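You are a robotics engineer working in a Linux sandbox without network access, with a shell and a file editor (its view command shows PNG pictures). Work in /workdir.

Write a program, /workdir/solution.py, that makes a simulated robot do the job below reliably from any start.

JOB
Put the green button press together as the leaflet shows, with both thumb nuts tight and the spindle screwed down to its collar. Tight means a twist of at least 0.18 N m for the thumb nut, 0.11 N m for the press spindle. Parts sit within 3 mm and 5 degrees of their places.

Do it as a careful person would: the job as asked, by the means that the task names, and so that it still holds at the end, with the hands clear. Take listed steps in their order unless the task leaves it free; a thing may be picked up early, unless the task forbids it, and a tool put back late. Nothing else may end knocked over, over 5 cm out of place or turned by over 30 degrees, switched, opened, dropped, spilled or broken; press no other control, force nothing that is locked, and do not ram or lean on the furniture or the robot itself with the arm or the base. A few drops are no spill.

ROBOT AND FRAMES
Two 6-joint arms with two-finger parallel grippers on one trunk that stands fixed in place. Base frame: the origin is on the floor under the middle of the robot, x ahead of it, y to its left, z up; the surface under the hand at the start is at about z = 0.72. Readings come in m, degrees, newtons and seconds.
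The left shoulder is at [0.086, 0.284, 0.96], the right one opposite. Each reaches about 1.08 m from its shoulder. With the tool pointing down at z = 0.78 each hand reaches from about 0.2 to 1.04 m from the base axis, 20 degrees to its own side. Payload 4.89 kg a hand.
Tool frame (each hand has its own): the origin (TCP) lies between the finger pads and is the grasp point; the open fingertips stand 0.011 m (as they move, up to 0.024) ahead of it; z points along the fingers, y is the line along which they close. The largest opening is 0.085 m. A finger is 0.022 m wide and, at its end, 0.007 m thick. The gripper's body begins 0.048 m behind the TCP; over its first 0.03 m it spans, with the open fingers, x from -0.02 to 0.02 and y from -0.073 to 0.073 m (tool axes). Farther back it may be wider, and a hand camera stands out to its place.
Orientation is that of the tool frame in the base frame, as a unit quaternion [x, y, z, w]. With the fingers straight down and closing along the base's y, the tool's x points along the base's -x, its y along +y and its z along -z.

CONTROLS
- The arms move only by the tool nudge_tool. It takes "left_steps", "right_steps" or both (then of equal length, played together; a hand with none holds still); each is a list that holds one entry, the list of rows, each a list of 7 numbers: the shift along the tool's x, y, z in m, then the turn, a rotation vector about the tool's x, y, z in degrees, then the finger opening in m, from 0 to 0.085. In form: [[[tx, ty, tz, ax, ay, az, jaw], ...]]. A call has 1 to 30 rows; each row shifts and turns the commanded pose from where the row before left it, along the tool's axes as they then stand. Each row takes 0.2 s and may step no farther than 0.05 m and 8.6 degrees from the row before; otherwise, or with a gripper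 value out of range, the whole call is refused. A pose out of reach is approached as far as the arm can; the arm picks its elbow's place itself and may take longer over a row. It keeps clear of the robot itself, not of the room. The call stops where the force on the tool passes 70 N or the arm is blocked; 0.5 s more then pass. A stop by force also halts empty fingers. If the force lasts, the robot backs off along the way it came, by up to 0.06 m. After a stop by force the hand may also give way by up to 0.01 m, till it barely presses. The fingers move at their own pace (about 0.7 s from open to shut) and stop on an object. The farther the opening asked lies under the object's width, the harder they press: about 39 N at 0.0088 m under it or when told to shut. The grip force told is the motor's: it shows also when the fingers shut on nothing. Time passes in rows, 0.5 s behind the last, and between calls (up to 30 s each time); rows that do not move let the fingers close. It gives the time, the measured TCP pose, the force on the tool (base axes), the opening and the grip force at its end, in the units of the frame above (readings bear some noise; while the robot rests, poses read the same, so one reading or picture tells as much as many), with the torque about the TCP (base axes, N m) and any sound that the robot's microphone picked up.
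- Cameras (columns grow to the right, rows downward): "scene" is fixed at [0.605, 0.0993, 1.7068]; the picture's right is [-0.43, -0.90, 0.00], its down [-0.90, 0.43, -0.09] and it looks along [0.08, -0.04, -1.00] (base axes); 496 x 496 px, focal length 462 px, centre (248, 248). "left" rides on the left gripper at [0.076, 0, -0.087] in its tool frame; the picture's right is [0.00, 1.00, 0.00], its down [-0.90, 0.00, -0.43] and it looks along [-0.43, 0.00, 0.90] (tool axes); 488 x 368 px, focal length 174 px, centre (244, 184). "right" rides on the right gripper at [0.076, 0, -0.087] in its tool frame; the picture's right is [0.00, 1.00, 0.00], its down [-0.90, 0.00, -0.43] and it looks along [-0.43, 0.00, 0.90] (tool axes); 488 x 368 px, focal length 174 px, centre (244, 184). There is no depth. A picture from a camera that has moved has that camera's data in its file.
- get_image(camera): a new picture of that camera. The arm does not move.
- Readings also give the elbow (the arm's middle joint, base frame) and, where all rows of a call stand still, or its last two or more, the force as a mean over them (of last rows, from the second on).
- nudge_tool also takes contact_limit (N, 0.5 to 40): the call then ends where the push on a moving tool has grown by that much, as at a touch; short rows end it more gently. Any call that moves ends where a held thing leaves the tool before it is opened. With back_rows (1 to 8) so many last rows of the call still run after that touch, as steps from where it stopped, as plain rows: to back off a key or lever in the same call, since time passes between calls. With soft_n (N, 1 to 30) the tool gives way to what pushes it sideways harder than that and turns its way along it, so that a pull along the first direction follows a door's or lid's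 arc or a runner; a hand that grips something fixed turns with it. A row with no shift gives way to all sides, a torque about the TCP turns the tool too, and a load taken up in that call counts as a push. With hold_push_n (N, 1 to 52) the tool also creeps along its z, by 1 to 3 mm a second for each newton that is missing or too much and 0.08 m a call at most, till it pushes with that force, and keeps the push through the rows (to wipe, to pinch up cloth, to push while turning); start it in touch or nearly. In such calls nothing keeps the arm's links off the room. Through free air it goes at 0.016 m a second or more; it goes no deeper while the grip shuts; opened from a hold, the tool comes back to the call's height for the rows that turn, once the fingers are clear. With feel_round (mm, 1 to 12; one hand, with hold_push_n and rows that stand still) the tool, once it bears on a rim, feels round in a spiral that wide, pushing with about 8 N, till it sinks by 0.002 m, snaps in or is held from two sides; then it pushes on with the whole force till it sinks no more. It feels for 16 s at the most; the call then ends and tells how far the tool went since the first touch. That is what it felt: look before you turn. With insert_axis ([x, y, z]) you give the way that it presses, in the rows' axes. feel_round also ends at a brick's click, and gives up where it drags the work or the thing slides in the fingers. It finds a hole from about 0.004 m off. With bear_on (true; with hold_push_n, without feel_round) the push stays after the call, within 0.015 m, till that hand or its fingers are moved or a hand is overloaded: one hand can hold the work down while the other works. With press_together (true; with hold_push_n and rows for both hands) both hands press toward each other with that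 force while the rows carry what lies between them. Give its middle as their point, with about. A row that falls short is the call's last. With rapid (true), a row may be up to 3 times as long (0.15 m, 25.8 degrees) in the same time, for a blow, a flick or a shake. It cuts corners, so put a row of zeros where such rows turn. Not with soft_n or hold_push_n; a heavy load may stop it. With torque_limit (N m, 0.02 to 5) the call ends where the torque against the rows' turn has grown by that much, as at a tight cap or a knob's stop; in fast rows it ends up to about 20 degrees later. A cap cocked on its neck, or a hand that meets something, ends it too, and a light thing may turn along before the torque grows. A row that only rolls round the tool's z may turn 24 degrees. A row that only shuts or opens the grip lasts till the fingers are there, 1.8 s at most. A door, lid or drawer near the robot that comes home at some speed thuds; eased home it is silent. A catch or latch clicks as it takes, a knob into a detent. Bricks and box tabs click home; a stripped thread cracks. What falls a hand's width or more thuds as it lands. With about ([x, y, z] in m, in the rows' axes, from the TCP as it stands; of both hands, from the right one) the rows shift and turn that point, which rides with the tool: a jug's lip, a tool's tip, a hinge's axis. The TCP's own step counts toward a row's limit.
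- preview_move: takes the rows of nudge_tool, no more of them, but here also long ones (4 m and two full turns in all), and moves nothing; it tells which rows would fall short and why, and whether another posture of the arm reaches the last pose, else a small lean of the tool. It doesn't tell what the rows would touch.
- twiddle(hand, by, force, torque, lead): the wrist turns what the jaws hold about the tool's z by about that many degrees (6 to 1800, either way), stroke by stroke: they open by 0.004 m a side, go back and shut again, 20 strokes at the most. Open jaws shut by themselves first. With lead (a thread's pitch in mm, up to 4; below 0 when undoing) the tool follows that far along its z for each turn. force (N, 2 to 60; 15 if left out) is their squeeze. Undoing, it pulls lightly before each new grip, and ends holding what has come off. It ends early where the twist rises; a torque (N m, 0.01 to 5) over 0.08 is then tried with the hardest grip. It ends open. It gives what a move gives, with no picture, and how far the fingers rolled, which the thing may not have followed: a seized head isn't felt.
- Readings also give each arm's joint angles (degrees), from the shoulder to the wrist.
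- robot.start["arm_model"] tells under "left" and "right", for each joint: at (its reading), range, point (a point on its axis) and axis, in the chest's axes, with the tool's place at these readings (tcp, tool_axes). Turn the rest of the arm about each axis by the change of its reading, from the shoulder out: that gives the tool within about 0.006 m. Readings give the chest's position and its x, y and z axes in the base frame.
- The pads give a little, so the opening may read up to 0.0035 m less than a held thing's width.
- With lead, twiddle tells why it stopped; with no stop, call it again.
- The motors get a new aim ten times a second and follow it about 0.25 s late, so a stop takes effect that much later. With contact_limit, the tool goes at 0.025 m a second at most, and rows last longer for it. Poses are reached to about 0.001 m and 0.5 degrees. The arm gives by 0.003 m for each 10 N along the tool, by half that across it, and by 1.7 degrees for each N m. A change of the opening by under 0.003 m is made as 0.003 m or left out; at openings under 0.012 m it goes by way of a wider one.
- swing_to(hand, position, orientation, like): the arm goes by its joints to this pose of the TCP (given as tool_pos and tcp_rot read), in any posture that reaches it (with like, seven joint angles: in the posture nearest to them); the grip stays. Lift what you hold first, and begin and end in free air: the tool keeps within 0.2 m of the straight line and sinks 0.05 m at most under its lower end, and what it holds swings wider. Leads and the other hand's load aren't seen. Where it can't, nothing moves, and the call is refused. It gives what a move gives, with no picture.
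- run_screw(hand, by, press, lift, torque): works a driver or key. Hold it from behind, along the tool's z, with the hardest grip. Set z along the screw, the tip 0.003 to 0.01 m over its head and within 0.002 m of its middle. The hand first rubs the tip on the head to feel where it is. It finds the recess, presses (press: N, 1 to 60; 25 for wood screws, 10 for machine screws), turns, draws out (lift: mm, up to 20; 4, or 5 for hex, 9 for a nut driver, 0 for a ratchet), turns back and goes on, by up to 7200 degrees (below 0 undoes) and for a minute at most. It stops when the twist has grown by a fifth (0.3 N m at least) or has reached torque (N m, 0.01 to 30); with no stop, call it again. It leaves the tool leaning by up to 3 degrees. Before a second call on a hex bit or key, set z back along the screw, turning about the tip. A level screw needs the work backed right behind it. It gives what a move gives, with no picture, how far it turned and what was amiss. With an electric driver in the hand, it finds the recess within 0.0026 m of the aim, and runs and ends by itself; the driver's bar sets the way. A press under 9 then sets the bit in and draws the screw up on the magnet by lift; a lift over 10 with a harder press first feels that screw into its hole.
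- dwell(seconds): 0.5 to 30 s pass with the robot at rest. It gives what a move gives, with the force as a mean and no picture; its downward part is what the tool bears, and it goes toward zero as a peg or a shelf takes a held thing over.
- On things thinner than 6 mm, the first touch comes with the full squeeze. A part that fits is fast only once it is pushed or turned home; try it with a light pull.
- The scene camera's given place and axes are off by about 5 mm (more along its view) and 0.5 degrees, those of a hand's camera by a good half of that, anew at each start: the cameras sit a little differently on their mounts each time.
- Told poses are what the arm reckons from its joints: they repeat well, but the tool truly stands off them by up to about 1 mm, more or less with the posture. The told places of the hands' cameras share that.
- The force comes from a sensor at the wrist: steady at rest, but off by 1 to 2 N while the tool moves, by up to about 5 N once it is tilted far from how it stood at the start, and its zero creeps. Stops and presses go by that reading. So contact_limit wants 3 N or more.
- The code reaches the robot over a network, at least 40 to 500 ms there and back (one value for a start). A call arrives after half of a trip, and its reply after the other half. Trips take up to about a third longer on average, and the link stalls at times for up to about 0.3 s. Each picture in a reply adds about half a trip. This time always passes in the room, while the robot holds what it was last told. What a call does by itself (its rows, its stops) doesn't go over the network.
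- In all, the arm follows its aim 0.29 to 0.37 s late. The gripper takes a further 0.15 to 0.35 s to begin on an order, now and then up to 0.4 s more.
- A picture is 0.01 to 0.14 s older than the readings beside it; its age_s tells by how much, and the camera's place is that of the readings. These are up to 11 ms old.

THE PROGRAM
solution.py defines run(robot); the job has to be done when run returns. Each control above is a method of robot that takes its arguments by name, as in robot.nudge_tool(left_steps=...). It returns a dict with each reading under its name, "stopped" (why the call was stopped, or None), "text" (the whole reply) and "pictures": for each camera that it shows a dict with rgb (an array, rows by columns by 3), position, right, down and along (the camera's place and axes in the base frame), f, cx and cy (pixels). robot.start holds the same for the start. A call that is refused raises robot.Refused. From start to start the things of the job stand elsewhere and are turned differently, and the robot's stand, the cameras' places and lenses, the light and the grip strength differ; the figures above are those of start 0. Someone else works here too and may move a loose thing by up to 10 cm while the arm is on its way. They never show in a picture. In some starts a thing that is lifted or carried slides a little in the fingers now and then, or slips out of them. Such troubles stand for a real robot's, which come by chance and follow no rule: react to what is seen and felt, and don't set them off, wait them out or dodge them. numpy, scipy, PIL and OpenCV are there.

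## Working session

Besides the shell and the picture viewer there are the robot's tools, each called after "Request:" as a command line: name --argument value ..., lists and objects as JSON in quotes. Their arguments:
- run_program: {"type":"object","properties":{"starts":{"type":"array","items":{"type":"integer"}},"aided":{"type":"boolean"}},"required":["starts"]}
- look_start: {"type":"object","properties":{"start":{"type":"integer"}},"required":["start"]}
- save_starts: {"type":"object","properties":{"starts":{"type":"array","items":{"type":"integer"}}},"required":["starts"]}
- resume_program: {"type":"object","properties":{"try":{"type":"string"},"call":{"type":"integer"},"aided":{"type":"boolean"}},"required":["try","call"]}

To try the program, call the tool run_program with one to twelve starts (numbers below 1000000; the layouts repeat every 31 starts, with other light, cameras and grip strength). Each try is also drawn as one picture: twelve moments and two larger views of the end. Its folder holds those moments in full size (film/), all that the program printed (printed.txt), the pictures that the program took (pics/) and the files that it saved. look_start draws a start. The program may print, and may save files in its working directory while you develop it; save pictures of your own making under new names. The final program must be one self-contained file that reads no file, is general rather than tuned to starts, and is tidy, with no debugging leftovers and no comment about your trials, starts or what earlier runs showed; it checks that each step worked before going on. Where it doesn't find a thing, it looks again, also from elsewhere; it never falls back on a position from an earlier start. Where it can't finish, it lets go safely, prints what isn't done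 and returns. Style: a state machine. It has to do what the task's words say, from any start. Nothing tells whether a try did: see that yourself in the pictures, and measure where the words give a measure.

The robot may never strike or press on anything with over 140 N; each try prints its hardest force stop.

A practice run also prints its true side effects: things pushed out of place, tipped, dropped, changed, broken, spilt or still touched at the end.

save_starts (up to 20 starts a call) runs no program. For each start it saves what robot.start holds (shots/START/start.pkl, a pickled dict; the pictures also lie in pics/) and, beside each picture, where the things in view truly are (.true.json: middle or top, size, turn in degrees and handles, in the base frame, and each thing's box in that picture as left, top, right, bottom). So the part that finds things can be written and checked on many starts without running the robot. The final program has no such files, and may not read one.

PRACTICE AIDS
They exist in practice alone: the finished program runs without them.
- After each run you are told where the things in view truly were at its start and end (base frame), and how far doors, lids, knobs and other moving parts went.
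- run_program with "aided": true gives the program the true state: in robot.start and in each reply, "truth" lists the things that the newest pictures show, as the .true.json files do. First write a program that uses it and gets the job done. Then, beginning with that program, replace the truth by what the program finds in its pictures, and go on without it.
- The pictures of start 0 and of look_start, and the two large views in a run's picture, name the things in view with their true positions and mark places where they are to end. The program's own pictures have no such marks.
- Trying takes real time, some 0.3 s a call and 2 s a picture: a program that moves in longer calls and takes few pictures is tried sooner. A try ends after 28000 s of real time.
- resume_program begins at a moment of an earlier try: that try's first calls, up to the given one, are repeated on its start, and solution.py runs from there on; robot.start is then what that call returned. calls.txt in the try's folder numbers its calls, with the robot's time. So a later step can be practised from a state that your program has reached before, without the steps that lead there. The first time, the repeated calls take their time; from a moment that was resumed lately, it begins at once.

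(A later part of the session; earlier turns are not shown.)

```bash
cd /workdir; ls dev dev/tmp 2>/dev/null; ls runs | tail -20; wc -l dev/p*.py; cat dev/build.sh; cat dev/p0_head.py dev/p1_shapes.py
```

```text
dev:
build.sh
e1.py
e2.py
e3.py
e4.py
e5.py
e6.py
e7.py
e8.py
lib.py
motion.py
p0_head.py
p1_shapes.py
p2_vision.py
p3_motion.py
p4_plan.py
p5_job.py
show.sh
spy.py
013_start4
013_start5
013_start6
013_start7
014_start2
015_start2
016_start2
017_start2
018_start10
018_start11
018_start12
018_start14
018_start15
018_start16
018_start17
018_start18
018_start19
018_start20
018_start8
018_start9
   77 dev/p0_head.py
  254 dev/p1_shapes.py
  278 dev/p2_vision.py
  134 dev/p3_motion.py
  153 dev/p4_plan.py
  404 dev/p5_job.py
 1300 total
#!/bin/sh
cd /workdir/dev; cat p[0-9]_*.py > /workdir/tmp/clean.py; python3 -m pyflakes /workdir/tmp/clean.py 2>/dev/null
if [ "$1" = final ]; then cp /workdir/tmp/clean.py ../solution.py; else cat /workdir/tmp/clean.py spy.py $1 > ../solution.py; fi
python3 -m py_compile ../solution.py; wc -l /workdir/tmp/clean.py
"""Puts the button press together: a state machine over two arms and their hand cameras."""
import copy
import functools
import itertools
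import math
from collections import namedtuple

import cv2
import numpy as np
from scipy.spatial import cKDTree
from scipy.spatial.transform import Rotation

TABLE = 0.72
OPEN = 0.085
X, Y, Z = np.eye(3)


# ---------------------------------------------------------------- poses

def turn(axis, degrees):
    return cv2.Rodrigues(math.radians(degrees) * np.asarray(axis, float))[0]


def heading(vector):
    return math.degrees(math.atan2(vector[1], vector[0]))


def wrap(degrees, period=360.0):
    return (degrees + period / 2) % period - period / 2


def gap(a, b):
    """Distance between two points as seen from above."""
    return math.hypot(a[0] - b[0], a[1] - b[1])


class Pose:
    def __init__(self, p=(0, 0, 0), R=None):
        self.p = np.array(p, float)
        self.R = np.eye(3) if R is None else np.array(R, float)

    def __matmul__(self, other):
        return Pose(self.p + self.R @ other.p, self.R @ other.R)

    def __call__(self, points):
        return np.asarray(points, float) @ self.R.T + self.p

    def inverse(self):
        return Pose(-self.p @ self.R, self.R.T)

    def shifted(self, by):
        return Pose(self.p + by, self.R)

    def at_height(self, z):
        return Pose((self.p[0], self.p[1], z), self.R)

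    def turned(self, R, about):
        return Pose(about + R @ (self.p - about), R @ self.R)

    def tilt(self, axis=Z):
        """The angle between its z and the axis."""
        return math.degrees(math.acos(max(-1.0, min(1.0, self.R[:, 2] @ axis))))

    def angle_to(self, other):
        return math.degrees(Rotation.from_matrix(self.R.T @ other.R).magnitude())


def tool_axes(yaw, lean=0.0):
    """Fingers down. At yaw 0 the camera is on the robot's side, and a lean points the fingers ahead."""
    return turn(Z, yaw) @ turn(Y, -lean) @ np.diag([-1.0, 1.0, -1.0])


def upright(tool, most):
    """The tool's pose, righted till it leans by no more than most."""
    back = Rotation.align_vectors([-Z], [tool.R[:, 2]])[0].as_rotvec()
    return Pose(tool.p, Rotation.from_rotvec(back * (1 - most / max(most, tool.tilt(-Z)))).as_matrix() @ tool.R)


# ---------------------------------------------------------------- shapes (mm, z up from the underside)

class Prism:
    """A convex outline (counterclockwise) drawn up from z0 to z1; a cylinder if it has a radius."""

    def __init__(self, outline, z0, z1, trust=1.0, radius=None):
        self.outline = np.array(outline, float) / 1000
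        self.z0, self.z1, self.trust = z0 / 1000, z1 / 1000, trust
        self.radius = radius and radius / 1000
        self.middle = self.outline.mean(0)
        sides = np.roll(self.outline, -1, 0) - self.outline
        out = np.c_[sides[:, 1], -sides[:, 0], np.zeros(len(sides))]
        out /= np.linalg.norm(out, axis=1, keepdims=True)
        self.normals = np.vstack([out, Z, -Z])
        self.offsets = np.r_[(out[:, :2] * self.outline).sum(1), self.z1, -self.z0]
        self.corners = np.vstack([np.c_[self.outline, np.full(len(sides), z)] for z in (self.z0, self.z1)])

    def depth_outside(self, points):
        return (points @ self.normals.T - self.offsets).max(-1)

    def hides(self, points, eye, grown):
        start = points @ self.normals.T - self.offsets - grown
        rate = (eye - points) @ self.normals.T
        cross = -start / np.where(np.abs(rate) < 1e-9, 1e-9, rate)
        enter = np.where(rate < 0, cross, 0).max(1)
        leave = np.where(rate >= 0, cross, 1).min(1)
        return enter < leave

    def rim(self, z):
        """Points along the outline at a height, with their tangents."""
        if self.radius:
            count = int(np.clip(self.radius * 2400, 14, 44))
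            a = np.arange(count) * 2 * np.pi / count
            flat = self.middle + self.radius * np.c_[np.cos(a), np.sin(a)]
            along = np.c_[-np.sin(a), np.cos(a)]
        else:
            flat, along = [], []
            for a, b in zip(self.outline, np.roll(self.outline, -1, 0)):
                length = np.linalg.norm(b - a)
                count = max(1, round(length / 0.005))
                flat += [a + (b - a) * (k + 1) / (count + 1) for k in range(count)]
                along += [(b - a) / length] * count
        return np.c_[flat, np.full(len(flat), z)], np.c_[along, np.zeros(len(flat))]

    def skin(self):
        """Points all over the surface."""
        heights = np.linspace(self.z0, self.z1, min(25, 2 + int((self.z1 - self.z0) / 0.008)))
        low, high = self.outline.min(0), self.outline.max(0)
        xs, ys = (np.linspace(a, b, min(25, 2 + int((b - a) / 0.007))) for a, b in zip(low, high))
        ends = np.array(list(itertools.product(xs, ys, (self.z0, self.z1))))
        return np.vstack([self.rim(z)[0] for z in heights] + [ends[self.depth_outside(ends) < 1e-6]])

    def flanks(self, eye):
        """Points along the two sides that stand out as seen from the eye."""
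        to_eye = eye[:2] - self.middle
        far = np.linalg.norm(to_eye)
        if self.radius and far > 1.3 * self.radius:
            a = math.atan2(to_eye[1], to_eye[0]) + np.array([1, -1]) * math.acos(self.radius / far)
            flat = self.middle + self.radius * np.c_[np.cos(a), np.sin(a)]
        elif self.radius:
            flat = np.zeros((0, 2))
        else:
            facing = self.normals[:-2] @ eye > self.offsets[:-2]
            flat = self.outline[facing != np.roll(facing, 1)]
        heights = np.linspace(self.z0, self.z1, max(1, round((self.z1 - self.z0) / 0.004)) + 2)[1:-1]
        return np.array([(*f, z) for f in flat for z in heights]).reshape(-1, 3)


def polygon(radius, sides, x=0.0):
    a = np.arange(sides) * 2 * np.pi / sides
    return np.c_[x + radius * np.cos(a), radius * np.sin(a)]


def rod(diameter, z0, z1, x=0.0, trust=1.0):
    return Prism(polygon(diameter / 2, 16, x), z0, z1, trust, diameter / 2)


def box(x0, x1, y0, y1, z0, z1):
    return Prism([(x0, y0), (x1, y0), (x1, y1), (x0, y1)], z0, z1)


def slab(length, width, z1):
    return box(-length / 2, length / 2, -width / 2, width / 2, 0, z1)


class Shape:
    """Solid prisms, and bores whose rims show as further edges.

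    sure is the share of its edges that pictures must bear out, inner the trust in edges inside its outline,
    and rests are the ways it can lie on the table, the usual one first.
    """

    def __init__(self, name, solids, bores=(), sure=0.45, inner=1.0, rests=(Pose(),)):
        self.name, self.solids, self.sure, self.inner, self.rests = name, solids, sure, inner, list(rests)
        self.height = max(s.z1 for s in solids)
        self.round = all(s.radius for s in solids)
        self.skin = np.vstack([s.skin() for s in solids])
        rims = [(*s.rim(z), share * s.trust, 0)
                for s in solids for z, share in ((s.z1, 1.0), (s.z0, 0.4))]
        rims += [(*b.rim(z), b.trust, facing) for b in bores for z, facing in ((b.z1, 1), (b.z0, -1))]
        self.points = np.vstack([r[0] for r in rims])
        self.tangents = np.vstack([r[1] for r in rims])
        self.trust = np.concatenate([np.full(len(r[0]), r[2]) for r in rims])
        self.facing = np.concatenate([np.full(len(r[0]), r[3]) for r in rims])

    def hides(self, points, eye, grown=-0.0003):
        return np.any([s.hides(points, eye, grown) for s in self.solids], axis=0)

    def resting(self, tilt):
        """The pose in which it lies on the table over the origin, with its axis tilted."""
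        R = turn(Y, -tilt)
        return Pose((-R[0, 2] * self.height / 2, 0, -(self.skin @ R[2]).min()), R)

    def yaws(self, rest):
        """The turns about the vertical that make it look different."""
        upright = abs(rest.R[2, 2]) > 0.99
        if self.round:
            return [0] if upright else range(0, 360, 10)
        return range(0, 180, 3) if upright else range(-60, 61, 3)

    def edges(self, eye):
        """The edges that show from the eye (own frame): points, tangents and how far to trust them."""
        flanks = [(s.flanks(eye), 0.6 * s.trust) for s in self.solids]
        front = self.facing * (eye[2] - self.points[:, 2]) >= 0
        points = np.vstack([self.points[front]] + [f for f, _ in flanks])
        tangents = np.vstack([self.tangents[front]] + [np.tile(Z, (len(f), 1)) for f, _ in flanks])
        trust = np.concatenate([self.trust[front]] + [np.full(len(f), t) for f, t in flanks])
        if self.inner < 1:
            trust = trust * np.where(self.hides(points, 2 * points - eye), self.inner, 1)
        shown = ~self.hides(points, eye)
        return points[shown], tangents[shown], trust[shown]


Grip = namedtuple("Grip", "cost pose width")


class Part(Shape):
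    """A shape that is handled. A hold is a width and two heights between which the jaws may take it there.

    The first hold is the usual one, the others are for a part that is hard to get at.
    """

    def __init__(self, name, solids, bores, holds, tilts=(0,), reversible=False, **looks):
        super().__init__(name, solids, bores, **looks)
        self.holds, self.reversible = np.array(holds) / 1000, reversible
        self.width = self.holds[0, 0]
        self.rests = [self.resting(tilt) for tilt in tilts]
        self.flip = Pose(self.height * Z, turn(Y, 180))

    @functools.lru_cache(maxsize=None)
    def spins(self, fine):
        """The turns that leave it as it is."""
        spins = [Pose(R=turn(Z, a)) for a in range(0, 360, 180 if not self.round else 5 if fine else 15)]
        return spins + [self.flip @ spin for spin in spins if self.reversible]

    @staticmethod
    def grip(width, low, lean, along=0.0):
        """The tool's pose in the part's frame, with the pads' lowest corner at the height low."""
        side, R = math.copysign(1, lean), tool_axes(0, lean)
        corner = (along + side * (0.019 * abs(lean) / 90 - PAD), 0, low)
        return Pose(corner - R @ (side * PAD, 0, fingertip(width)), R)

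    @functools.lru_cache(maxsize=None)
    def grips(self, fine):
        """The ways to hold it: from the top, from the bottom, or end to end."""
        leans = range(-88, 89, 4) if fine else [0] + [s * a for a in LEANS for s in (1, -1)]
        grips = []
        for (rank, (width, low, high)), lean in itertools.product(enumerate(self.holds[:None if fine else 1]), leans):
            if not self.round:
                grips += [Grip(abs(lean) / 40 + 40 * abs(along), self.grip(width, low, lean, along), width)
                          for along in (0, 0.02, -0.02, 0.045, -0.045) if abs(lean) <= 40]
                continue
            grips.append(Grip(rank + abs(lean) / 200, self.grip(width, low, lean), width))
            if not self.reversible:
                pose = self.flip @ self.grip(width, self.height - high + 0.002, lean)
                grips.append(Grip(rank + 1 + abs(lean) / 200, pose, width))
        if self.round and self.height < 0.06:
            tool = (0.006 - fingertip(self.height)) * X + self.height / 2 * Z
            grips += [Grip(1, Pose(tool, np.c_[side * Y, side * Z, X]), self.height) for side in (1, -1)]
        return [g for g in grips if gripper(round(g.width, 3) + 0.004).distance(g.pose, self.skin) > 0]


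LEANS = (8, 16, 24, 32, 40, 45, 50, 60, 72, 84)
POSTS, PAD = (-60, 60), 0.011
BASE = Shape("press base",
             [slab(176, 90, 22)] + [rod(12, 22, 112, x, 0.5) for x in POSTS]
             + [rod(7.5, 112, 135.5, x, 0.5) for x in POSTS], [rod(26, 10, 22)])
BLOCK = Shape("spindle block", [slab(60, 60, 40)], [rod(13, 0, 40)])
LEAFLET = Shape("leaflet", [Prism([(0, 0), (193, 0), (193, 265)], 0, 420)], sure=0.35,
                rests=[Pose((0, 0.21, 0), turn(X, 90))])
LOWER_DIE = Part("lower die", [rod(24, 0, 10, trust=0.3), rod(34, 10, 24, trust=0.7), rod(24.5, 24, 33.5)], [],
                 [(34, 12, 24), (24.5, 25, 33.5)], (0, 90, 180), sure=0.38)
RING = Part("die ring", [rod(38, 0, 21.5)], [rod(25, 0, 21.5)], [(38, 4, 21), (38, 11, 21)], (0, 90),
            reversible=True)
SPRING = Part("die spring", [rod(23.5, 0, 52)], [rod(12.5, 0, 52)], [(24, 35, 52), (24, 15, 52)], (0, 90),
              reversible=True, sure=0.4)
RAM = Part("ram plate", [slab(160, 36, 12)], [rod(20, 0, 12)] + [rod(12.5, 0, 12, x) for x in POSTS],
           [(36, 2.5, 12)], sure=0.55)
UPPER_DIE = Part("upper die", [rod(18, 0, 23.5), rod(29.5, 23.5, 33.5)], [], [(30, 22, 33), (18, 2, 22)],
                 (0, 76, 180), inner=0.4)
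BRIDGE = Part("press bridge", [slab(160, 36, 16), rod(25.5, 16, 20)],
              [rod(13, 0, 20)] + [rod(8.5, 0, 16, x) for x in POSTS], [(36, 3, 16)], sure=0.55)
NUT = Part("thumb nut", [rod(16, 0, 5.5), rod(29.5, 5.5, 15)], [rod(7, 0, 15)], [(30, 4, 15)], (0, 90, 180))
SPINDLE = Part("press spindle", [rod(7.5, 0, 22), rod(10, 22, 34), rod(21.5, 34, 39), rod(13, 39, 61),
                                 rod(43, 61, 75.5)], [], [(47, 58, 75), (21.5, 26, 50)], (72, 180),
               sure=0.3, inner=0.1)
SPINDLE.rests[0] = SPINDLE.rests[0].shifted(0.0005 * Z)


def fingertip(opening):
    """How far the fingertips stand ahead of the TCP: they swing on links as they close."""
    return math.sqrt(0.0572 ** 2 - (opening / 2 - 0.005) ** 2) - 0.0322


class Gripper:
    """The hand's body at an opening, in the tool frame; its prisms are drawn along the tool's x."""

    def __init__(self, opening):
        half, tip = opening * 500, fingertip(opening) * 1000
        knuckle = 56 + 0.4 * half
        self.in_view = [box(-36, 36, -90, -48, -20, 20)]
        for side in (1, -1):
            for outline, depth in (
                    ([(half, tip), (half + 7.5, tip), (half + 8, tip - 38), (half, tip - 38)], 11),
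                    ([(half + 7, tip - 12), (half + 28, tip - 41), (half + 7, tip - 50)], 8),
                    ([(half + 1, tip - 39), (half + 30, tip - 41), (knuckle, -70), (knuckle, -92), (10, -92)], 20)):
                self.in_view.append(Prism([(side * y, z) for y, z in outline][::-side], -depth, depth))
        solids = self.in_view + [box(-41, 41, -300, -80, -41, 41), box(-22, 22, -128, -90, -56, -38),
                                 box(-16, 16, -130, -80, 38, 98)]
        self.normals = np.vstack([self.to_tool(s.normals) for s in solids])
        self.offsets = np.concatenate([s.offsets for s in solids])
        self.firsts = np.cumsum([0] + [len(s.offsets) for s in solids[:-1]])
        self.corners = np.vstack([self.to_tool(s.corners) for s in solids])

    @staticmethod
    def to_tool(points):
        return points[:, [2, 0, 1]]

    def distance(self, tool, points):
        """The least distance to the points, 0.03 at most."""
        local = tool.inverse()(points)
        local = local[(np.abs(local[:, :2]) < 0.13).all(1) & (local[:, 2] < 0.055)]
        return np.maximum.reduceat(local @ self.normals.T - self.offsets, self.firsts, axis=1).min(initial=0.03)

    def room(self, tool, points):
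        """The least distance to the table and the points."""
        over_table = tool(self.corners)[:, 2].min() - TABLE
        return min(over_table, self.distance(tool, points)) if over_table > 0 else over_table


@functools.lru_cache(maxsize=None)
def gripper(opening):
    return Gripper(opening)
```

```bash
cd /workdir; cat dev/p2_vision.py
```

```text
# ---------------------------------------------------------------- seeing

class Thing:
    """A shape at a pose, with the share of its edges that the pictures bore out."""

    def __init__(self, shape, pose, match=0.0):
        self.shape, self.pose, self.match = shape, pose, match

    @property
    def middle(self):
        return self.pose(self.shape.height / 2 * Z)

    @property
    def skin(self):
        return self.pose(self.shape.skin)

    def rests_as_usual(self):
        tilt = min(self.pose.tilt(), 180 - self.pose.tilt()) if self.shape.reversible else self.pose.tilt()
        return abs(tilt - self.shape.rests[0].tilt()) < 25

    def nudge(self, step):
        self.pose = self.pose.turned(Rotation.from_rotvec(step[3:]).as_matrix(), self.middle).shifted(step[:3])

    def overlaps(self, other, by=0.002):
        for a, b in ((self, other), (other, self)):
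            local = a.pose.inverse()(b.skin)
            if any(s.depth_outside(local).min() < -by for s in a.shape.solids):
                return True
        return False


class Mount:
    """How a hand's camera truly sits, against the place that is told for it."""

    def __init__(self):
        self.error = np.zeros(6)
        self.pose = Pose()

    def correct(self, step):
        self.error = self.error + step
        self.pose = Pose(self.error[:3], Rotation.from_rotvec(self.error[3:]).as_matrix())


class View:
    """One picture from a hand's camera."""

    def __init__(self, picture, mount, tool, opening):
        self.told = Pose(picture["position"], np.c_[picture["right"], picture["down"], picture["along"]])
        self.mount, self.tool = mount, tool
        self.f = picture["f"]
        self.centre = np.array([picture["cx"], picture["cy"]]) - 0.5
        self.rgb = cv2.GaussianBlur(np.asarray(picture["rgb"], np.float32), (0, 0), 0.6)
        self.open = np.zeros(self.rgb.shape[:2], np.uint8)
        self.open[1:-1, 1:-1] = 1
        self.open = self.blanked([tool(Gripper.to_tool(s.corners)) for s in Gripper(opening).in_view])

    def blanked(self, solids):
        """The mask of open pixels, less the outlines of these sets of corners."""
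        mask = self.open.copy()
        for corners in solids:
            pixels, depth = self.project(corners)
            if depth.min() > 0.01:
                cv2.fillConvexPoly(mask, cv2.convexHull(np.int32(np.round(pixels))), 0)
        return cv2.erode(mask, np.ones((5, 5), np.uint8))

    def without(self, things):
        view = copy.copy(self)
        view.open = self.blanked([t.pose(s.corners) for t in things for s in t.shape.solids])
        return view

    def from_tool(self):
        """The same picture, with the tool's frame for the world."""
        view = copy.copy(self)
        view.told, view.tool = self.tool.inverse() @ self.told, Pose()
        return view

    @property
    def camera(self):
        return self.told @ self.mount.pose

    def project(self, points):
        local = self.camera.inverse()(points)
        depth = np.maximum(local[:, 2], 0.01)
        return local[:, :2] * (self.f / depth[:, None]) + self.centre, depth

    def shows(self, pixels):
        column, row = np.round(pixels).astype(int).T
        rows, columns = self.open.shape
        return self.open[np.clip(row, 0, rows - 1), np.clip(column, 0, columns - 1)] > 0

    def sample(self, pixels):
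        pixels = np.float32(pixels)
        return cv2.remap(self.rgb, pixels[..., 0], pixels[..., 1], cv2.INTER_CUBIC, borderMode=cv2.BORDER_REPLICATE)

    def unhidden(self, points, others):
        shown = self.shows(self.project(points)[0])
        for other in others:
            own = other.pose.inverse()
            shown &= ~other.shape.hides(own(points), own(self.camera.p), 0.001)
        return shown

    def find_edges(self, shape, pose, reach, others=()):
        """Looks across each edge of the shape, up to reach pixels away, for a step in colour."""
        camera = self.camera
        points, tangents, trust = shape.edges(pose.inverse()(camera.p))
        points, tangents = pose(points), tangents @ pose.R.T
        pixels, depth = self.project(points)
        along = self.project(points + 0.001 * tangents)[0] - pixels
        stretch = np.linalg.norm(along, axis=1)
        keep = self.unhidden(points, others) & (stretch > 0.00025 * self.f / depth)
        if keep.sum() < 6:
            return None
        points, pixels, depth, trust = points[keep], pixels[keep], depth[keep], trust[keep]
        along = along[keep] / stretch[keep, None]
        across = np.c_[along[:, 1], -along[:, 0]]
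        steps = np.arange(-reach - 1, reach + 1.01, 0.5)
        lines = pixels[:, None] + steps[:, None] * across[:, None]
        left, middle, right = (self.sample(lines + k * along[:, None]) for k in (-1, 0, 1))
        colour = (left + middle + right) / 3
        slope = np.linalg.norm(colour[:, 2:] - colour[:, :-2], axis=2)
        before, at, after = slope[:, :-2], slope[:, 1:-1], slope[:, 2:]
        sideways = np.linalg.norm(right - left, axis=2)[:, 2:-2] / 2
        contrast = (at - 1.5 * sideways) / (colour[:, 2:-2].mean(2) + 30)
        strength = np.where((at >= before) & (at > after), np.clip(contrast, 0, None), 0)
        strength = strength ** 2 / (strength ** 2 + 0.07 ** 2)
        best = (strength * np.exp(-0.5 * (steps[2:-2] / reach) ** 2)).argmax(1)
        pick = np.arange(len(best)), best
        bend = np.minimum(before[pick] - 2 * at[pick] + after[pick], -1e-6)
        offset = steps[2:-2][best] + np.clip(0.25 * (before[pick] - after[pick]) / bend, -0.25, 0.25)
        outward = -((pixels - self.centre) * across).sum(1)
        rate = (np.c_[self.f * across, outward] / depth[:, None]) @ camera.R.T
        return Edges(points, rate, offset, strength[pick], trust)

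    def rectified(self, z, corner, size, cell):
        """The picture laid on the level plane at z: edge directions (angle doubled) and where it has any."""
        camera = self.camera
        plane = np.c_[cell * X, cell * Y, np.r_[corner, z] - camera.p]
        lens = np.array([[self.f, 0, self.centre[0]], [0, self.f, self.centre[1]], [0, 0, 1]])
        warp = lens @ camera.R.T @ plane
        flat = np.log(cv2.warpPerspective(self.rgb, warp, size, flags=cv2.INTER_LINEAR | cv2.WARP_INVERSE_MAP) + 30)
        valid = cv2.warpPerspective(self.open, warp, size, flags=cv2.INTER_NEAREST | cv2.WARP_INVERSE_MAP)
        columns, rows = np.ogrid[:size[0], :size[1]]
        near = np.hypot(corner[0] + cell * columns - camera.p[0], corner[1] + cell * rows - camera.p[1]).T
        valid = cv2.erode(valid, np.ones((3, 3), np.uint8)) * (near < 1.6 * (camera.p[2] - z))
        gx, gy = (cv2.Sobel(flat, cv2.CV_32F, *order, scale=1 / 8) for order in ((1, 0), (0, 1)))
        xx, yy, xy = ((a * b) @ np.ones(3, np.float32) for a, b in ((gx, gx), (gy, gy), (gx, gy)))
        weight = valid / (xx + yy + 0.08 ** 2)
        return np.stack([(xx - yy) * weight, 2 * xy * weight, valid]).astype(np.float32)


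class Edges:
    """Edge points of a shape, the pixels they move per metre across the edge, and what was found there."""

    def __init__(self, points, rate, offset, strength, trust):
        self.points, self.rate, self.offset, self.strength, self.trust = points, rate, offset, strength, trust

    def rates(self, about):
        return np.c_[self.rate, np.cross(self.points - about, self.rate)]

    def borne_out(self):
        return (self.trust * self.strength * np.exp(-0.5 * (self.offset / 0.8) ** 2)).sum()


def solve(rates, offset, weight, prior, pull, spread):
    """Robust least squares; prior holds how far each unknown may stray, pull how far it has."""
    step = np.zeros(rates.shape[1])
    for width in (spread, spread / 2, spread / 3):
        w = weight / (1 + ((offset - rates @ step) / max(width, 0.4)) ** 2)
        step = np.linalg.solve(rates.T @ (rates * w[:, None]) + np.diag(prior ** -2.0),
                               rates.T @ (w * offset) - pull * prior ** -2.0)
    return step


ON_TABLE = np.array([5e-3, 5e-3, 1e-6, 1e-6, 1e-6, 0.1])


def fit(shape, pose, views, others=(), freedom=ON_TABLE, reaches=(3, 2, 1.5, 1.5)):
    """Moves the shape, about its middle, till its edges lie on those in the pictures."""
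    thing, strayed = Thing(shape, pose), np.zeros(6)
    for reach in reaches:
        found = [e for e in (v.find_edges(shape, thing.pose, reach, others) for v in views) if e]
        if not found:
            return Thing(shape, pose)
        thing.match = sum(e.borne_out() for e in found) / (sum(e.trust.sum() for e in found) + 5)
        step = solve(np.vstack([e.rates(thing.middle) for e in found]), np.concatenate([e.offset for e in found]),
                     np.concatenate([e.strength * e.trust for e in found]), freedom, strayed, reach)
        thing.nudge(step)
        strayed += step
    return thing


def calibrate(things, views, reaches=(5, 4, 3, 2, 2, 1.5, 1.5)):
    """Fits the things and the cameras' mounts together."""
    mounts = list({id(v.mount): v.mount for v in views}.values())
    prior = np.concatenate([ON_TABLE] * len(things) + [np.repeat([0.003, 0.005], 3)] * len(mounts))
    for reach in reaches:
        rates, offset, weight = [], [], []
        for (k, thing), view in itertools.product(enumerate(things), views):
            edges = view.find_edges(thing.shape, thing.pose, reach, [t for t in things if t is not thing])
            if edges:
                camera, m = view.camera, len(things) + mounts.index(view.mount)
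                row = np.zeros((len(edges.offset), len(prior)))
                row[:, 6 * k:6 * k + 6] = edges.rates(thing.middle)
                row[:, 6 * m:6 * m + 6] = -edges.rates(camera.p) @ np.kron(np.eye(2), camera.R)
                rates.append(row)
                offset.append(edges.offset)
                weight.append(edges.strength * edges.trust)
        pull = np.concatenate([np.zeros(6 * len(things))] + [m.error for m in mounts])
        steps = solve(np.vstack(rates), np.concatenate(offset), np.concatenate(weight), prior, pull, reach)
        steps = steps.reshape(-1, 6)
        for thing, step in zip(things, steps):
            thing.nudge(step)
        for mount, step in zip(mounts, steps[len(things):]):
            mount.correct(step)


class EdgeMap:
    """The edges of several views, laid together on level planes, to search a patch of the table for shapes."""
    BORDER = 52

    def __init__(self, views, middle, radius, cell=0.002, blur=0.5):
        self.views, self.cell, self.blur, self.levels = views, cell, blur, {}
        self.cells = 2 * round(radius / cell) + 1
        self.corner = np.asarray(middle[:2]) - radius - self.BORDER * cell

    def level(self, height):
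        key = round(height / self.cell)
        if key not in self.levels:
            size = (self.cells + 2 * self.BORDER,) * 2
            total = sum(v.rectified(TABLE + key * self.cell, self.corner, size, self.cell) for v in self.views)
            self.levels[key] = [cv2.GaussianBlur(t / (total[2] + 0.5), (0, 0), self.blur) for t in total[:2]]
        return self.levels[key]

    def likely(self, shape, rest, count):
        """The best few poses for a shape that rests on the table as given."""
        points, tangents, trust = shape.edges(rest.inverse()(10 * Z))
        points, tangents = rest(points), tangents @ rest.R.T
        keep = np.flatnonzero((np.abs(tangents[:, 2]) < 0.85) & (trust > 0.5) & (points[:, 2] < 0.07))
        keep = keep[::1 + len(keep) // 90]
        best = np.full((self.cells, self.cells), -np.inf, np.float32)
        best_yaw = np.zeros_like(best)
        for yaw in shape.yaws(rest):
            R = turn(Z, yaw)
            score = np.zeros_like(best)
            for point, tangent in zip(points[keep] @ R.T, tangents[keep] @ R.T):
                i, j = np.round(point[:2] / self.cell).astype(int) + self.BORDER
                double = 2 * math.atan2(tangent[1], tangent[0])
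                for field, share in zip(self.level(point[2]), (-math.cos(double), -math.sin(double))):
                    cv2.scaleAdd(field[j:j + self.cells, i:i + self.cells], share, score, score)
            best_yaw[score > best] = yaw
            best = np.maximum(best, score)
        poses = []
        for _ in range(count):
            j, i = np.unravel_index(best.argmax(), best.shape)
            place = self.corner + (np.array([i, j]) + self.BORDER) * self.cell
            poses.append(Pose((*place, TABLE), turn(Z, float(best_yaw[j, i]))) @ rest)
            cv2.circle(best, (int(i), int(j)), 6, -1e9, -1)
        return poses


def search(shapes, views, known, middle, radius, fallen=False, **grid):
    """Finds as many of the shapes as it can, apart from the known things; fallen ones may lie any way."""
    found, missing = [], list(shapes)
    while missing:
        edges = EdgeMap([v.without(known + found) for v in views], middle, radius, **grid)
        rivals = [fit(shape, pose, views, known + found)
                  for shape in dict.fromkeys(missing) for rest in shape.rests[:None if fallen else 1]
                  for pose in edges.likely(shape, rest, 6)]
        before = len(found)
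        for thing in sorted(rivals, key=lambda t: -t.match):
            if (thing.shape in missing and thing.match > thing.shape.sure
                    and not any(thing.overlaps(other) for other in known + found)):
                found.append(thing)
                missing.remove(thing.shape)
        if len(found) == before:
            break
    return found
```

```bash
cd /workdir; cat dev/p3_motion.py dev/p4_plan.py
```

```text
# ---------------------------------------------------------------- moving

class Trouble(Exception):
    """A step did not work out; the job looks again and takes it up anew."""


class Hand:
    """One arm with its gripper and camera. Goals are poses of the TCP in the base frame."""
    LINKS, SIDESTEP, WRIST, TOOL = 0.817, 0.127, 0.1, 0.242

    def __init__(self, robot, readings, side):
        self.robot, self.readings, self.side = robot, readings, side
        self.sign = 1 if side == "left" else -1
        self.shoulder = np.add(readings["chest position"], readings["arm_model"][side]["point"][0])
        self.mount = Mount()
        self.aim, self.jaw = self.pose, OPEN
        self.load, self.span = None, 0.0
        self.rest = Pose((0.42, self.sign * 0.45, TABLE + 0.3), tool_axes(0))

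    def reading(self, name):
        return self.readings[f"{self.side}_{name}"]

    @property
    def pose(self):
        return Pose(self.reading("tool_pos"), Rotation.from_quat(self.reading("tcp_rot")).as_matrix())

    def call(self, control, **arguments):
        reply = getattr(self.robot, control)(**arguments)
        self.readings.update(reply)
        return reply

    def bearing(self, pose):
        """The heading of the arm's plane."""
        to_wrist = pose.p - self.TOOL * pose.R[:, 2] - self.shoulder
        return heading(to_wrist) + self.sign * math.degrees(math.asin(self.SIDESTEP / max(gap(to_wrist, (0, 0)), 0.2)))

    def posture(self, pose):
        """How much farther the arm could stretch at the pose, and how far its wrist is rolled."""
        bearing = math.radians(self.bearing(pose))
        ahead = np.array([math.cos(bearing), math.sin(bearing), 0])
        fingers = pose.R[:, 2]
        link = (fingers @ ahead) * Z - fingers[2] * ahead
        if np.linalg.norm(link) < 0.4 or fingers @ ahead < -0.7:
            return -1.0, 180.0
        link /= np.linalg.norm(link)
        wrist = pose.p - self.TOOL * fingers - self.WRIST * link
        if wrist[2] < TABLE + 0.11:
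            return -1.0, 180.0
        arm = wrist - self.shoulder
        roll = math.degrees(math.acos(np.clip(-link @ pose.R[:, 0], -1, 1)))
        return self.LINKS - math.hypot(arm @ ahead, arm[2]), roll

    def between(self, start, goal, step, swing=7.5):
        """Poses on the straight way to the goal; the wrist rolls the way round that its range allows."""
        ends = []
        for pose in (start, goal):
            tilt = Rotation.align_vectors([pose.R[:, 2]], [-Z])[0]
            bearing = self.bearing(pose)
            yaw = bearing + wrap(heading(-tilt.inv().apply(pose.R[:, 0])) - bearing)
            ends.append(np.r_[pose.p, tilt.as_rotvec(degrees=True), yaw])
        change = ends[1] - ends[0]
        angle = np.linalg.norm(change[3:6]) + abs(change[6])
        count = max(1, math.ceil(max(np.linalg.norm(change[:3]) / step, angle / swing)))
        return [Pose(v[:3], Rotation.from_rotvec(v[3:6], degrees=True).as_matrix() @ tool_axes(v[6]))
                for v in np.linspace(*ends, count + 1)[1:]]

    def play(self, poses, **options):
        """Runs through the poses, one row each; returns why it was stopped, or None."""
        for first in range(0, len(poses), 30):
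            rows, aim = [], self.aim
            for pose in poses[first:first + 30]:
                row = aim.inverse() @ pose
                shift, swing = row.p.round(4), Rotation.from_matrix(row.R).as_rotvec(degrees=True).round(2)
                rows.append([*map(float, shift), *map(float, swing), self.jaw])
                aim = aim @ Pose(shift, Rotation.from_rotvec(swing, degrees=True).as_matrix())
            stopped = self.call("nudge_tool", **{f"{self.side}_steps": [rows]}, **options)["stopped"]
            if not (stopped or "hold_push_n" in options) and np.linalg.norm(self.pose.p - aim.p) > 0.012:
                stopped = "the arm fell short"
            if stopped and "row's line" in stopped:
                self.aim = aim.at_height(self.pose.p[2])
            else:
                self.aim = self.pose if stopped or "hold_push_n" in options else aim
            if self.load and not self.holds():
                part, self.load = self.load.shape, None
                raise Trouble(f"the {part.name} slipped out of the fingers")
            if stopped:
                return stopped
        return None

    def way(self, *goals, step=0.045):
        poses = [self.aim]
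        for goal in goals:
            poses += self.between(poses[-1], goal, step)
        return poses[1:]

    def move(self, *goals):
        """Goes through free air."""
        stopped = self.play(self.way(*goals) + [goals[-1]] * 2)
        if stopped:
            raise Trouble(f"the {self.side} arm was stopped: {stopped}")

    def lower(self, z, force):
        """Goes slowly straight down to a height, or till it touches; tells how far above it the tool stands."""
        self.play(self.way(self.aim.at_height(z), step=0.01), contact_limit=force)
        return self.pose.p[2] - z

    def settle_at(self, goal, within=0.0006):
        """Goes to the goal and trims off what the arm's reading says is left."""
        self.move(goal)
        for _ in range(2):
            pose = self.pose
            square = pose.angle_to(goal) < 0.55
            if square and gap(pose.p, goal.p) < within and abs(pose.p[2] - goal.p[2]) < 0.001:
                break
            self.aim = Pose(pose.p, self.aim.R if square else pose.R)
            self.move(goal)

    def set_jaw(self, opening):
        self.jaw = float(np.clip(opening, 0, OPEN))
        self.play([self.aim])

    def holds(self):
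        return -0.007 < self.reading("width") - self.span < 0.004

    def close_on(self, part, width):
        self.span = width
        self.set_jaw(0)
        if not self.holds():
            raise Trouble(f"the jaws missed the {part.name}")

    def look(self):
        picture = self.call("get_image", camera=self.side)["pictures"][self.side]
        return View(picture, self.mount, self.pose, self.reading("width"))


# ---------------------------------------------------------------- planning

Place = namedtuple("Place", "pose rise drop")
Reach = namedtuple("Reach", "cost tool part opening rise")
Transfer = namedtuple("Transfer", "cost hand grip pick put")
Stroke = namedtuple("Stroke", "cost hand grip yaw sweep")


class Planner:
    """Chooses hands and grips that reach, and that keep clear of the given things.

    A Place is a pose for a part, the upright way (rise) that leads to it, and how far it may drop there.
    A Reach is the tool's pose for a part's pose; a Stroke is a clockwise sweep that starts at yaw.
    """
    LIFT, PLAY = 0.06, 0.013

    def __init__(self, hands, things, fine=False):
        self.hands, self.things, self.fine = hands, things, fine
        self.points = np.vstack([t.skin for t in things] + [np.zeros((1, 3))])
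        self.walls = [t for t in things if t.shape is LEAFLET]
        self.ceiling = 0.02 + max([TABLE + BASE.height]
                                  + [t.skin[:, 2].max() for t in things if t.shape is not LEAFLET])

    def strain(self, hand, reach):
        """What it costs the arm to work there; endless where it can't."""
        tilt = reach.tool.tilt(-Z)
        if tilt > 80 or any(gap(reach.tool.p, h.rest.p) < 0.3 for h in self.hands if h is not hand):
            return math.inf
        slack, roll = hand.posture(reach.tool.shifted(reach.rise * Z))
        slack = min(slack, hand.posture(reach.tool)[0])
        if slack < (0.003 if self.fine else 0.006) or roll > 163:
            return math.inf
        return tilt / 60 + (tilt / 60) ** 2 + 20 * max(0, 0.025 - slack) - 0.5 * slack + 0.2 + 0.4 * (roll / 180) ** 2

    def crowding(self, reach, near):
        """What it costs to come close to other things on the way down; endless where it would touch."""
        body = gripper(round(reach.opening, 3))
        room = math.inf
        for share in (0, 0.3, 0.65, 1):
            room = min(room, body.room(reach.tool.shifted(share * reach.rise * Z), near))
            if room < (0 if self.fine else 0.001):
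                return math.inf
        return 120 * max(0, 0.007 - room)

    def near(self, point):
        return self.points[np.linalg.norm(self.points[:, :2] - point[:2], axis=1) < 0.33]

    def best(self, hand, reaches, bound=math.inf):
        best, near = None, self.near(reaches[0].part.p)
        for reach in sorted((r._replace(cost=r.cost + self.strain(hand, r)) for r in reaches), key=lambda r: r.cost):
            if reach.cost >= bound:
                break
            cost = reach.cost + self.crowding(reach, near)
            if cost < bound:
                best, bound = reach._replace(cost=cost), cost
        return best

    def pick(self, hand, grip, thing):
        """A plate may be taken askew, if it has room to swing square as the jaws close."""
        part, reaches = thing.shape, []
        for spin, skew in itertools.product(part.spins(self.fine), [0] if part.round else [0, 15, -15, 30, -30]):
            pose = thing.pose @ spin
            pose = pose.turned(turn(Z, skew), (pose @ grip.pose).p)
            slant = math.radians(abs(skew))
            opening = grip.width / math.cos(slant) + 2 * PAD * math.tan(slant) + self.PLAY
            reaches.append(Reach(abs(skew) / 15, pose @ grip.pose, pose, opening, self.LIFT))
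        best = self.best(hand, reaches)
        if best and best.opening > grip.width + self.PLAY + 1e-6:
            if any(Thing(part, best.part).overlaps(t, -0.003) for t in self.things):
                return self.best(hand, reaches[::5])
        return best

    def picks(self, thing):
        """All ways to take the thing up, the best first."""
        picks = []
        for grip, hand in itertools.product(thing.shape.grips(self.fine), self.hands):
            pick = self.pick(hand, grip, thing)
            if pick:
                picks.append(Transfer(grip.cost + pick.cost, hand, grip, pick, None))
        return sorted(picks, key=lambda p: p.cost)

    def put(self, hand, grip, part, place, bound=math.inf):
        reaches = []
        for spin, drop in itertools.product(part.spins(self.fine), np.linspace(0, place.drop, 4 if place.drop else 1)):
            pose = (place.pose @ spin).shifted(drop * Z)
            reaches.append(Reach(20 * drop, pose @ grip.pose, pose, grip.width + self.PLAY, place.rise - drop))
        return self.best(hand, reaches, bound)

    def transfer(self, picks, part, place):
        """The best of the picks for bringing the part to the place."""
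        best, bound = None, math.inf
        for pick in picks:
            put = pick.cost < bound and self.put(pick.hand, pick.grip, part, place, bound - pick.cost)
            if put:
                bound = pick.cost + put.cost
                best = pick._replace(cost=bound, put=put)
        return best

    def stroke(self, thing):
        """The best way to turn a nut or knob: the hand leans only where it could not reach otherwise."""
        part, strokes = thing.shape, []
        near = self.near(thing.pose.p)
        for lean in (0, 8, 16, 24, 32, 40):
            for hand, grip in itertools.product(self.hands, [part.grip(*part.holds[0, :2], a) for a in (lean, -lean)]):
                costs = []
                for yaw in range(0, -360, -15):
                    pose = Pose(thing.pose.p, turn(Z, yaw))
                    reach = Reach(0, pose @ grip, pose, part.width + self.PLAY, 0.02)
                    cost = self.strain(hand, reach)
                    costs.append(cost + self.crowding(reach, near) if cost < math.inf else cost)
                strokes += [Stroke(max((costs * 2)[k:k + 1 + sweep // 15]) + 120 / sweep, hand, grip, -15 * k, sweep)
                            for k in range(24) for sweep in (60, 120, 180)]
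        best = min(strokes, key=lambda s: s.cost)
        return best if best.cost < math.inf else None

    def free_places(self, part, bench):
        """Roomy places on the table before the press, for the part's usual rest and then for its next one."""
        taken = cKDTree(self.points[:, :2])
        spots = list(itertools.product(np.arange(-0.25, -0.12, 0.02), np.arange(-0.14, 0.15, 0.02), [0]))
        for rest, yaw in itertools.product(part.rests[:2], (180, 135, 225, 90, 270)):
            poses = [bench @ Pose(spot, turn(Z, yaw)) @ rest for spot in spots]
            rooms = [min(0.1, taken.query(pose(part.skin[::7])[:, :2])[0].min()) - 0.05 * gap(spot, (-0.19, 0))
                     for pose, spot in zip(poses, spots)]
            if max(rooms) > 0.005:
                yield Place(poses[np.argmax(rooms)], self.LIFT, 0)

    def down_to(self, hand, tool):
        """The pose as near to this one as the open hand can come from above, with room to spare."""
        pose = self.aloft(hand, tool)
        while pose.p[2] > tool.p[2] + 0.005:
            lower = pose.shifted(-0.01 * Z)
            if gripper(OPEN).room(lower, self.near(lower.p)) < 0.02 or hand.posture(lower)[0] < 0.005:
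                break
            pose = lower
        return pose

    def aloft(self, hand, tool):
        """The pose raised over all that stands on the table, and drawn back into reach and off the leaflets."""
        body = np.vstack([gripper(0.03).corners, gripper(OPEN).corners] + ([hand.load.skin] if hand.load else []))
        tool = tool.shifted(max(0, self.ceiling - tool(body)[:, 2].min()) * Z)
        back = -turn(Z, heading(tool.p - hand.shoulder))[:, 0]
        for pose in (tool.shifted(back * d) for d in np.arange(0, 0.3, 0.004)):
            if hand.posture(pose)[0] > 0.005 and all(
                    w.shape.solids[0].depth_outside(w.pose.inverse()(pose(body))).min() > 0.02 for w in self.walls):
                return pose
        return tool

    def route(self, hand, goal):
        """Waypoints from where the hand is, up and across to above the goal."""
        start = self.aloft(hand, hand.aim)
        return [start] + [self.aloft(hand, p) for p in hand.between(start, self.aloft(hand, goal), 0.04, 7)]
```

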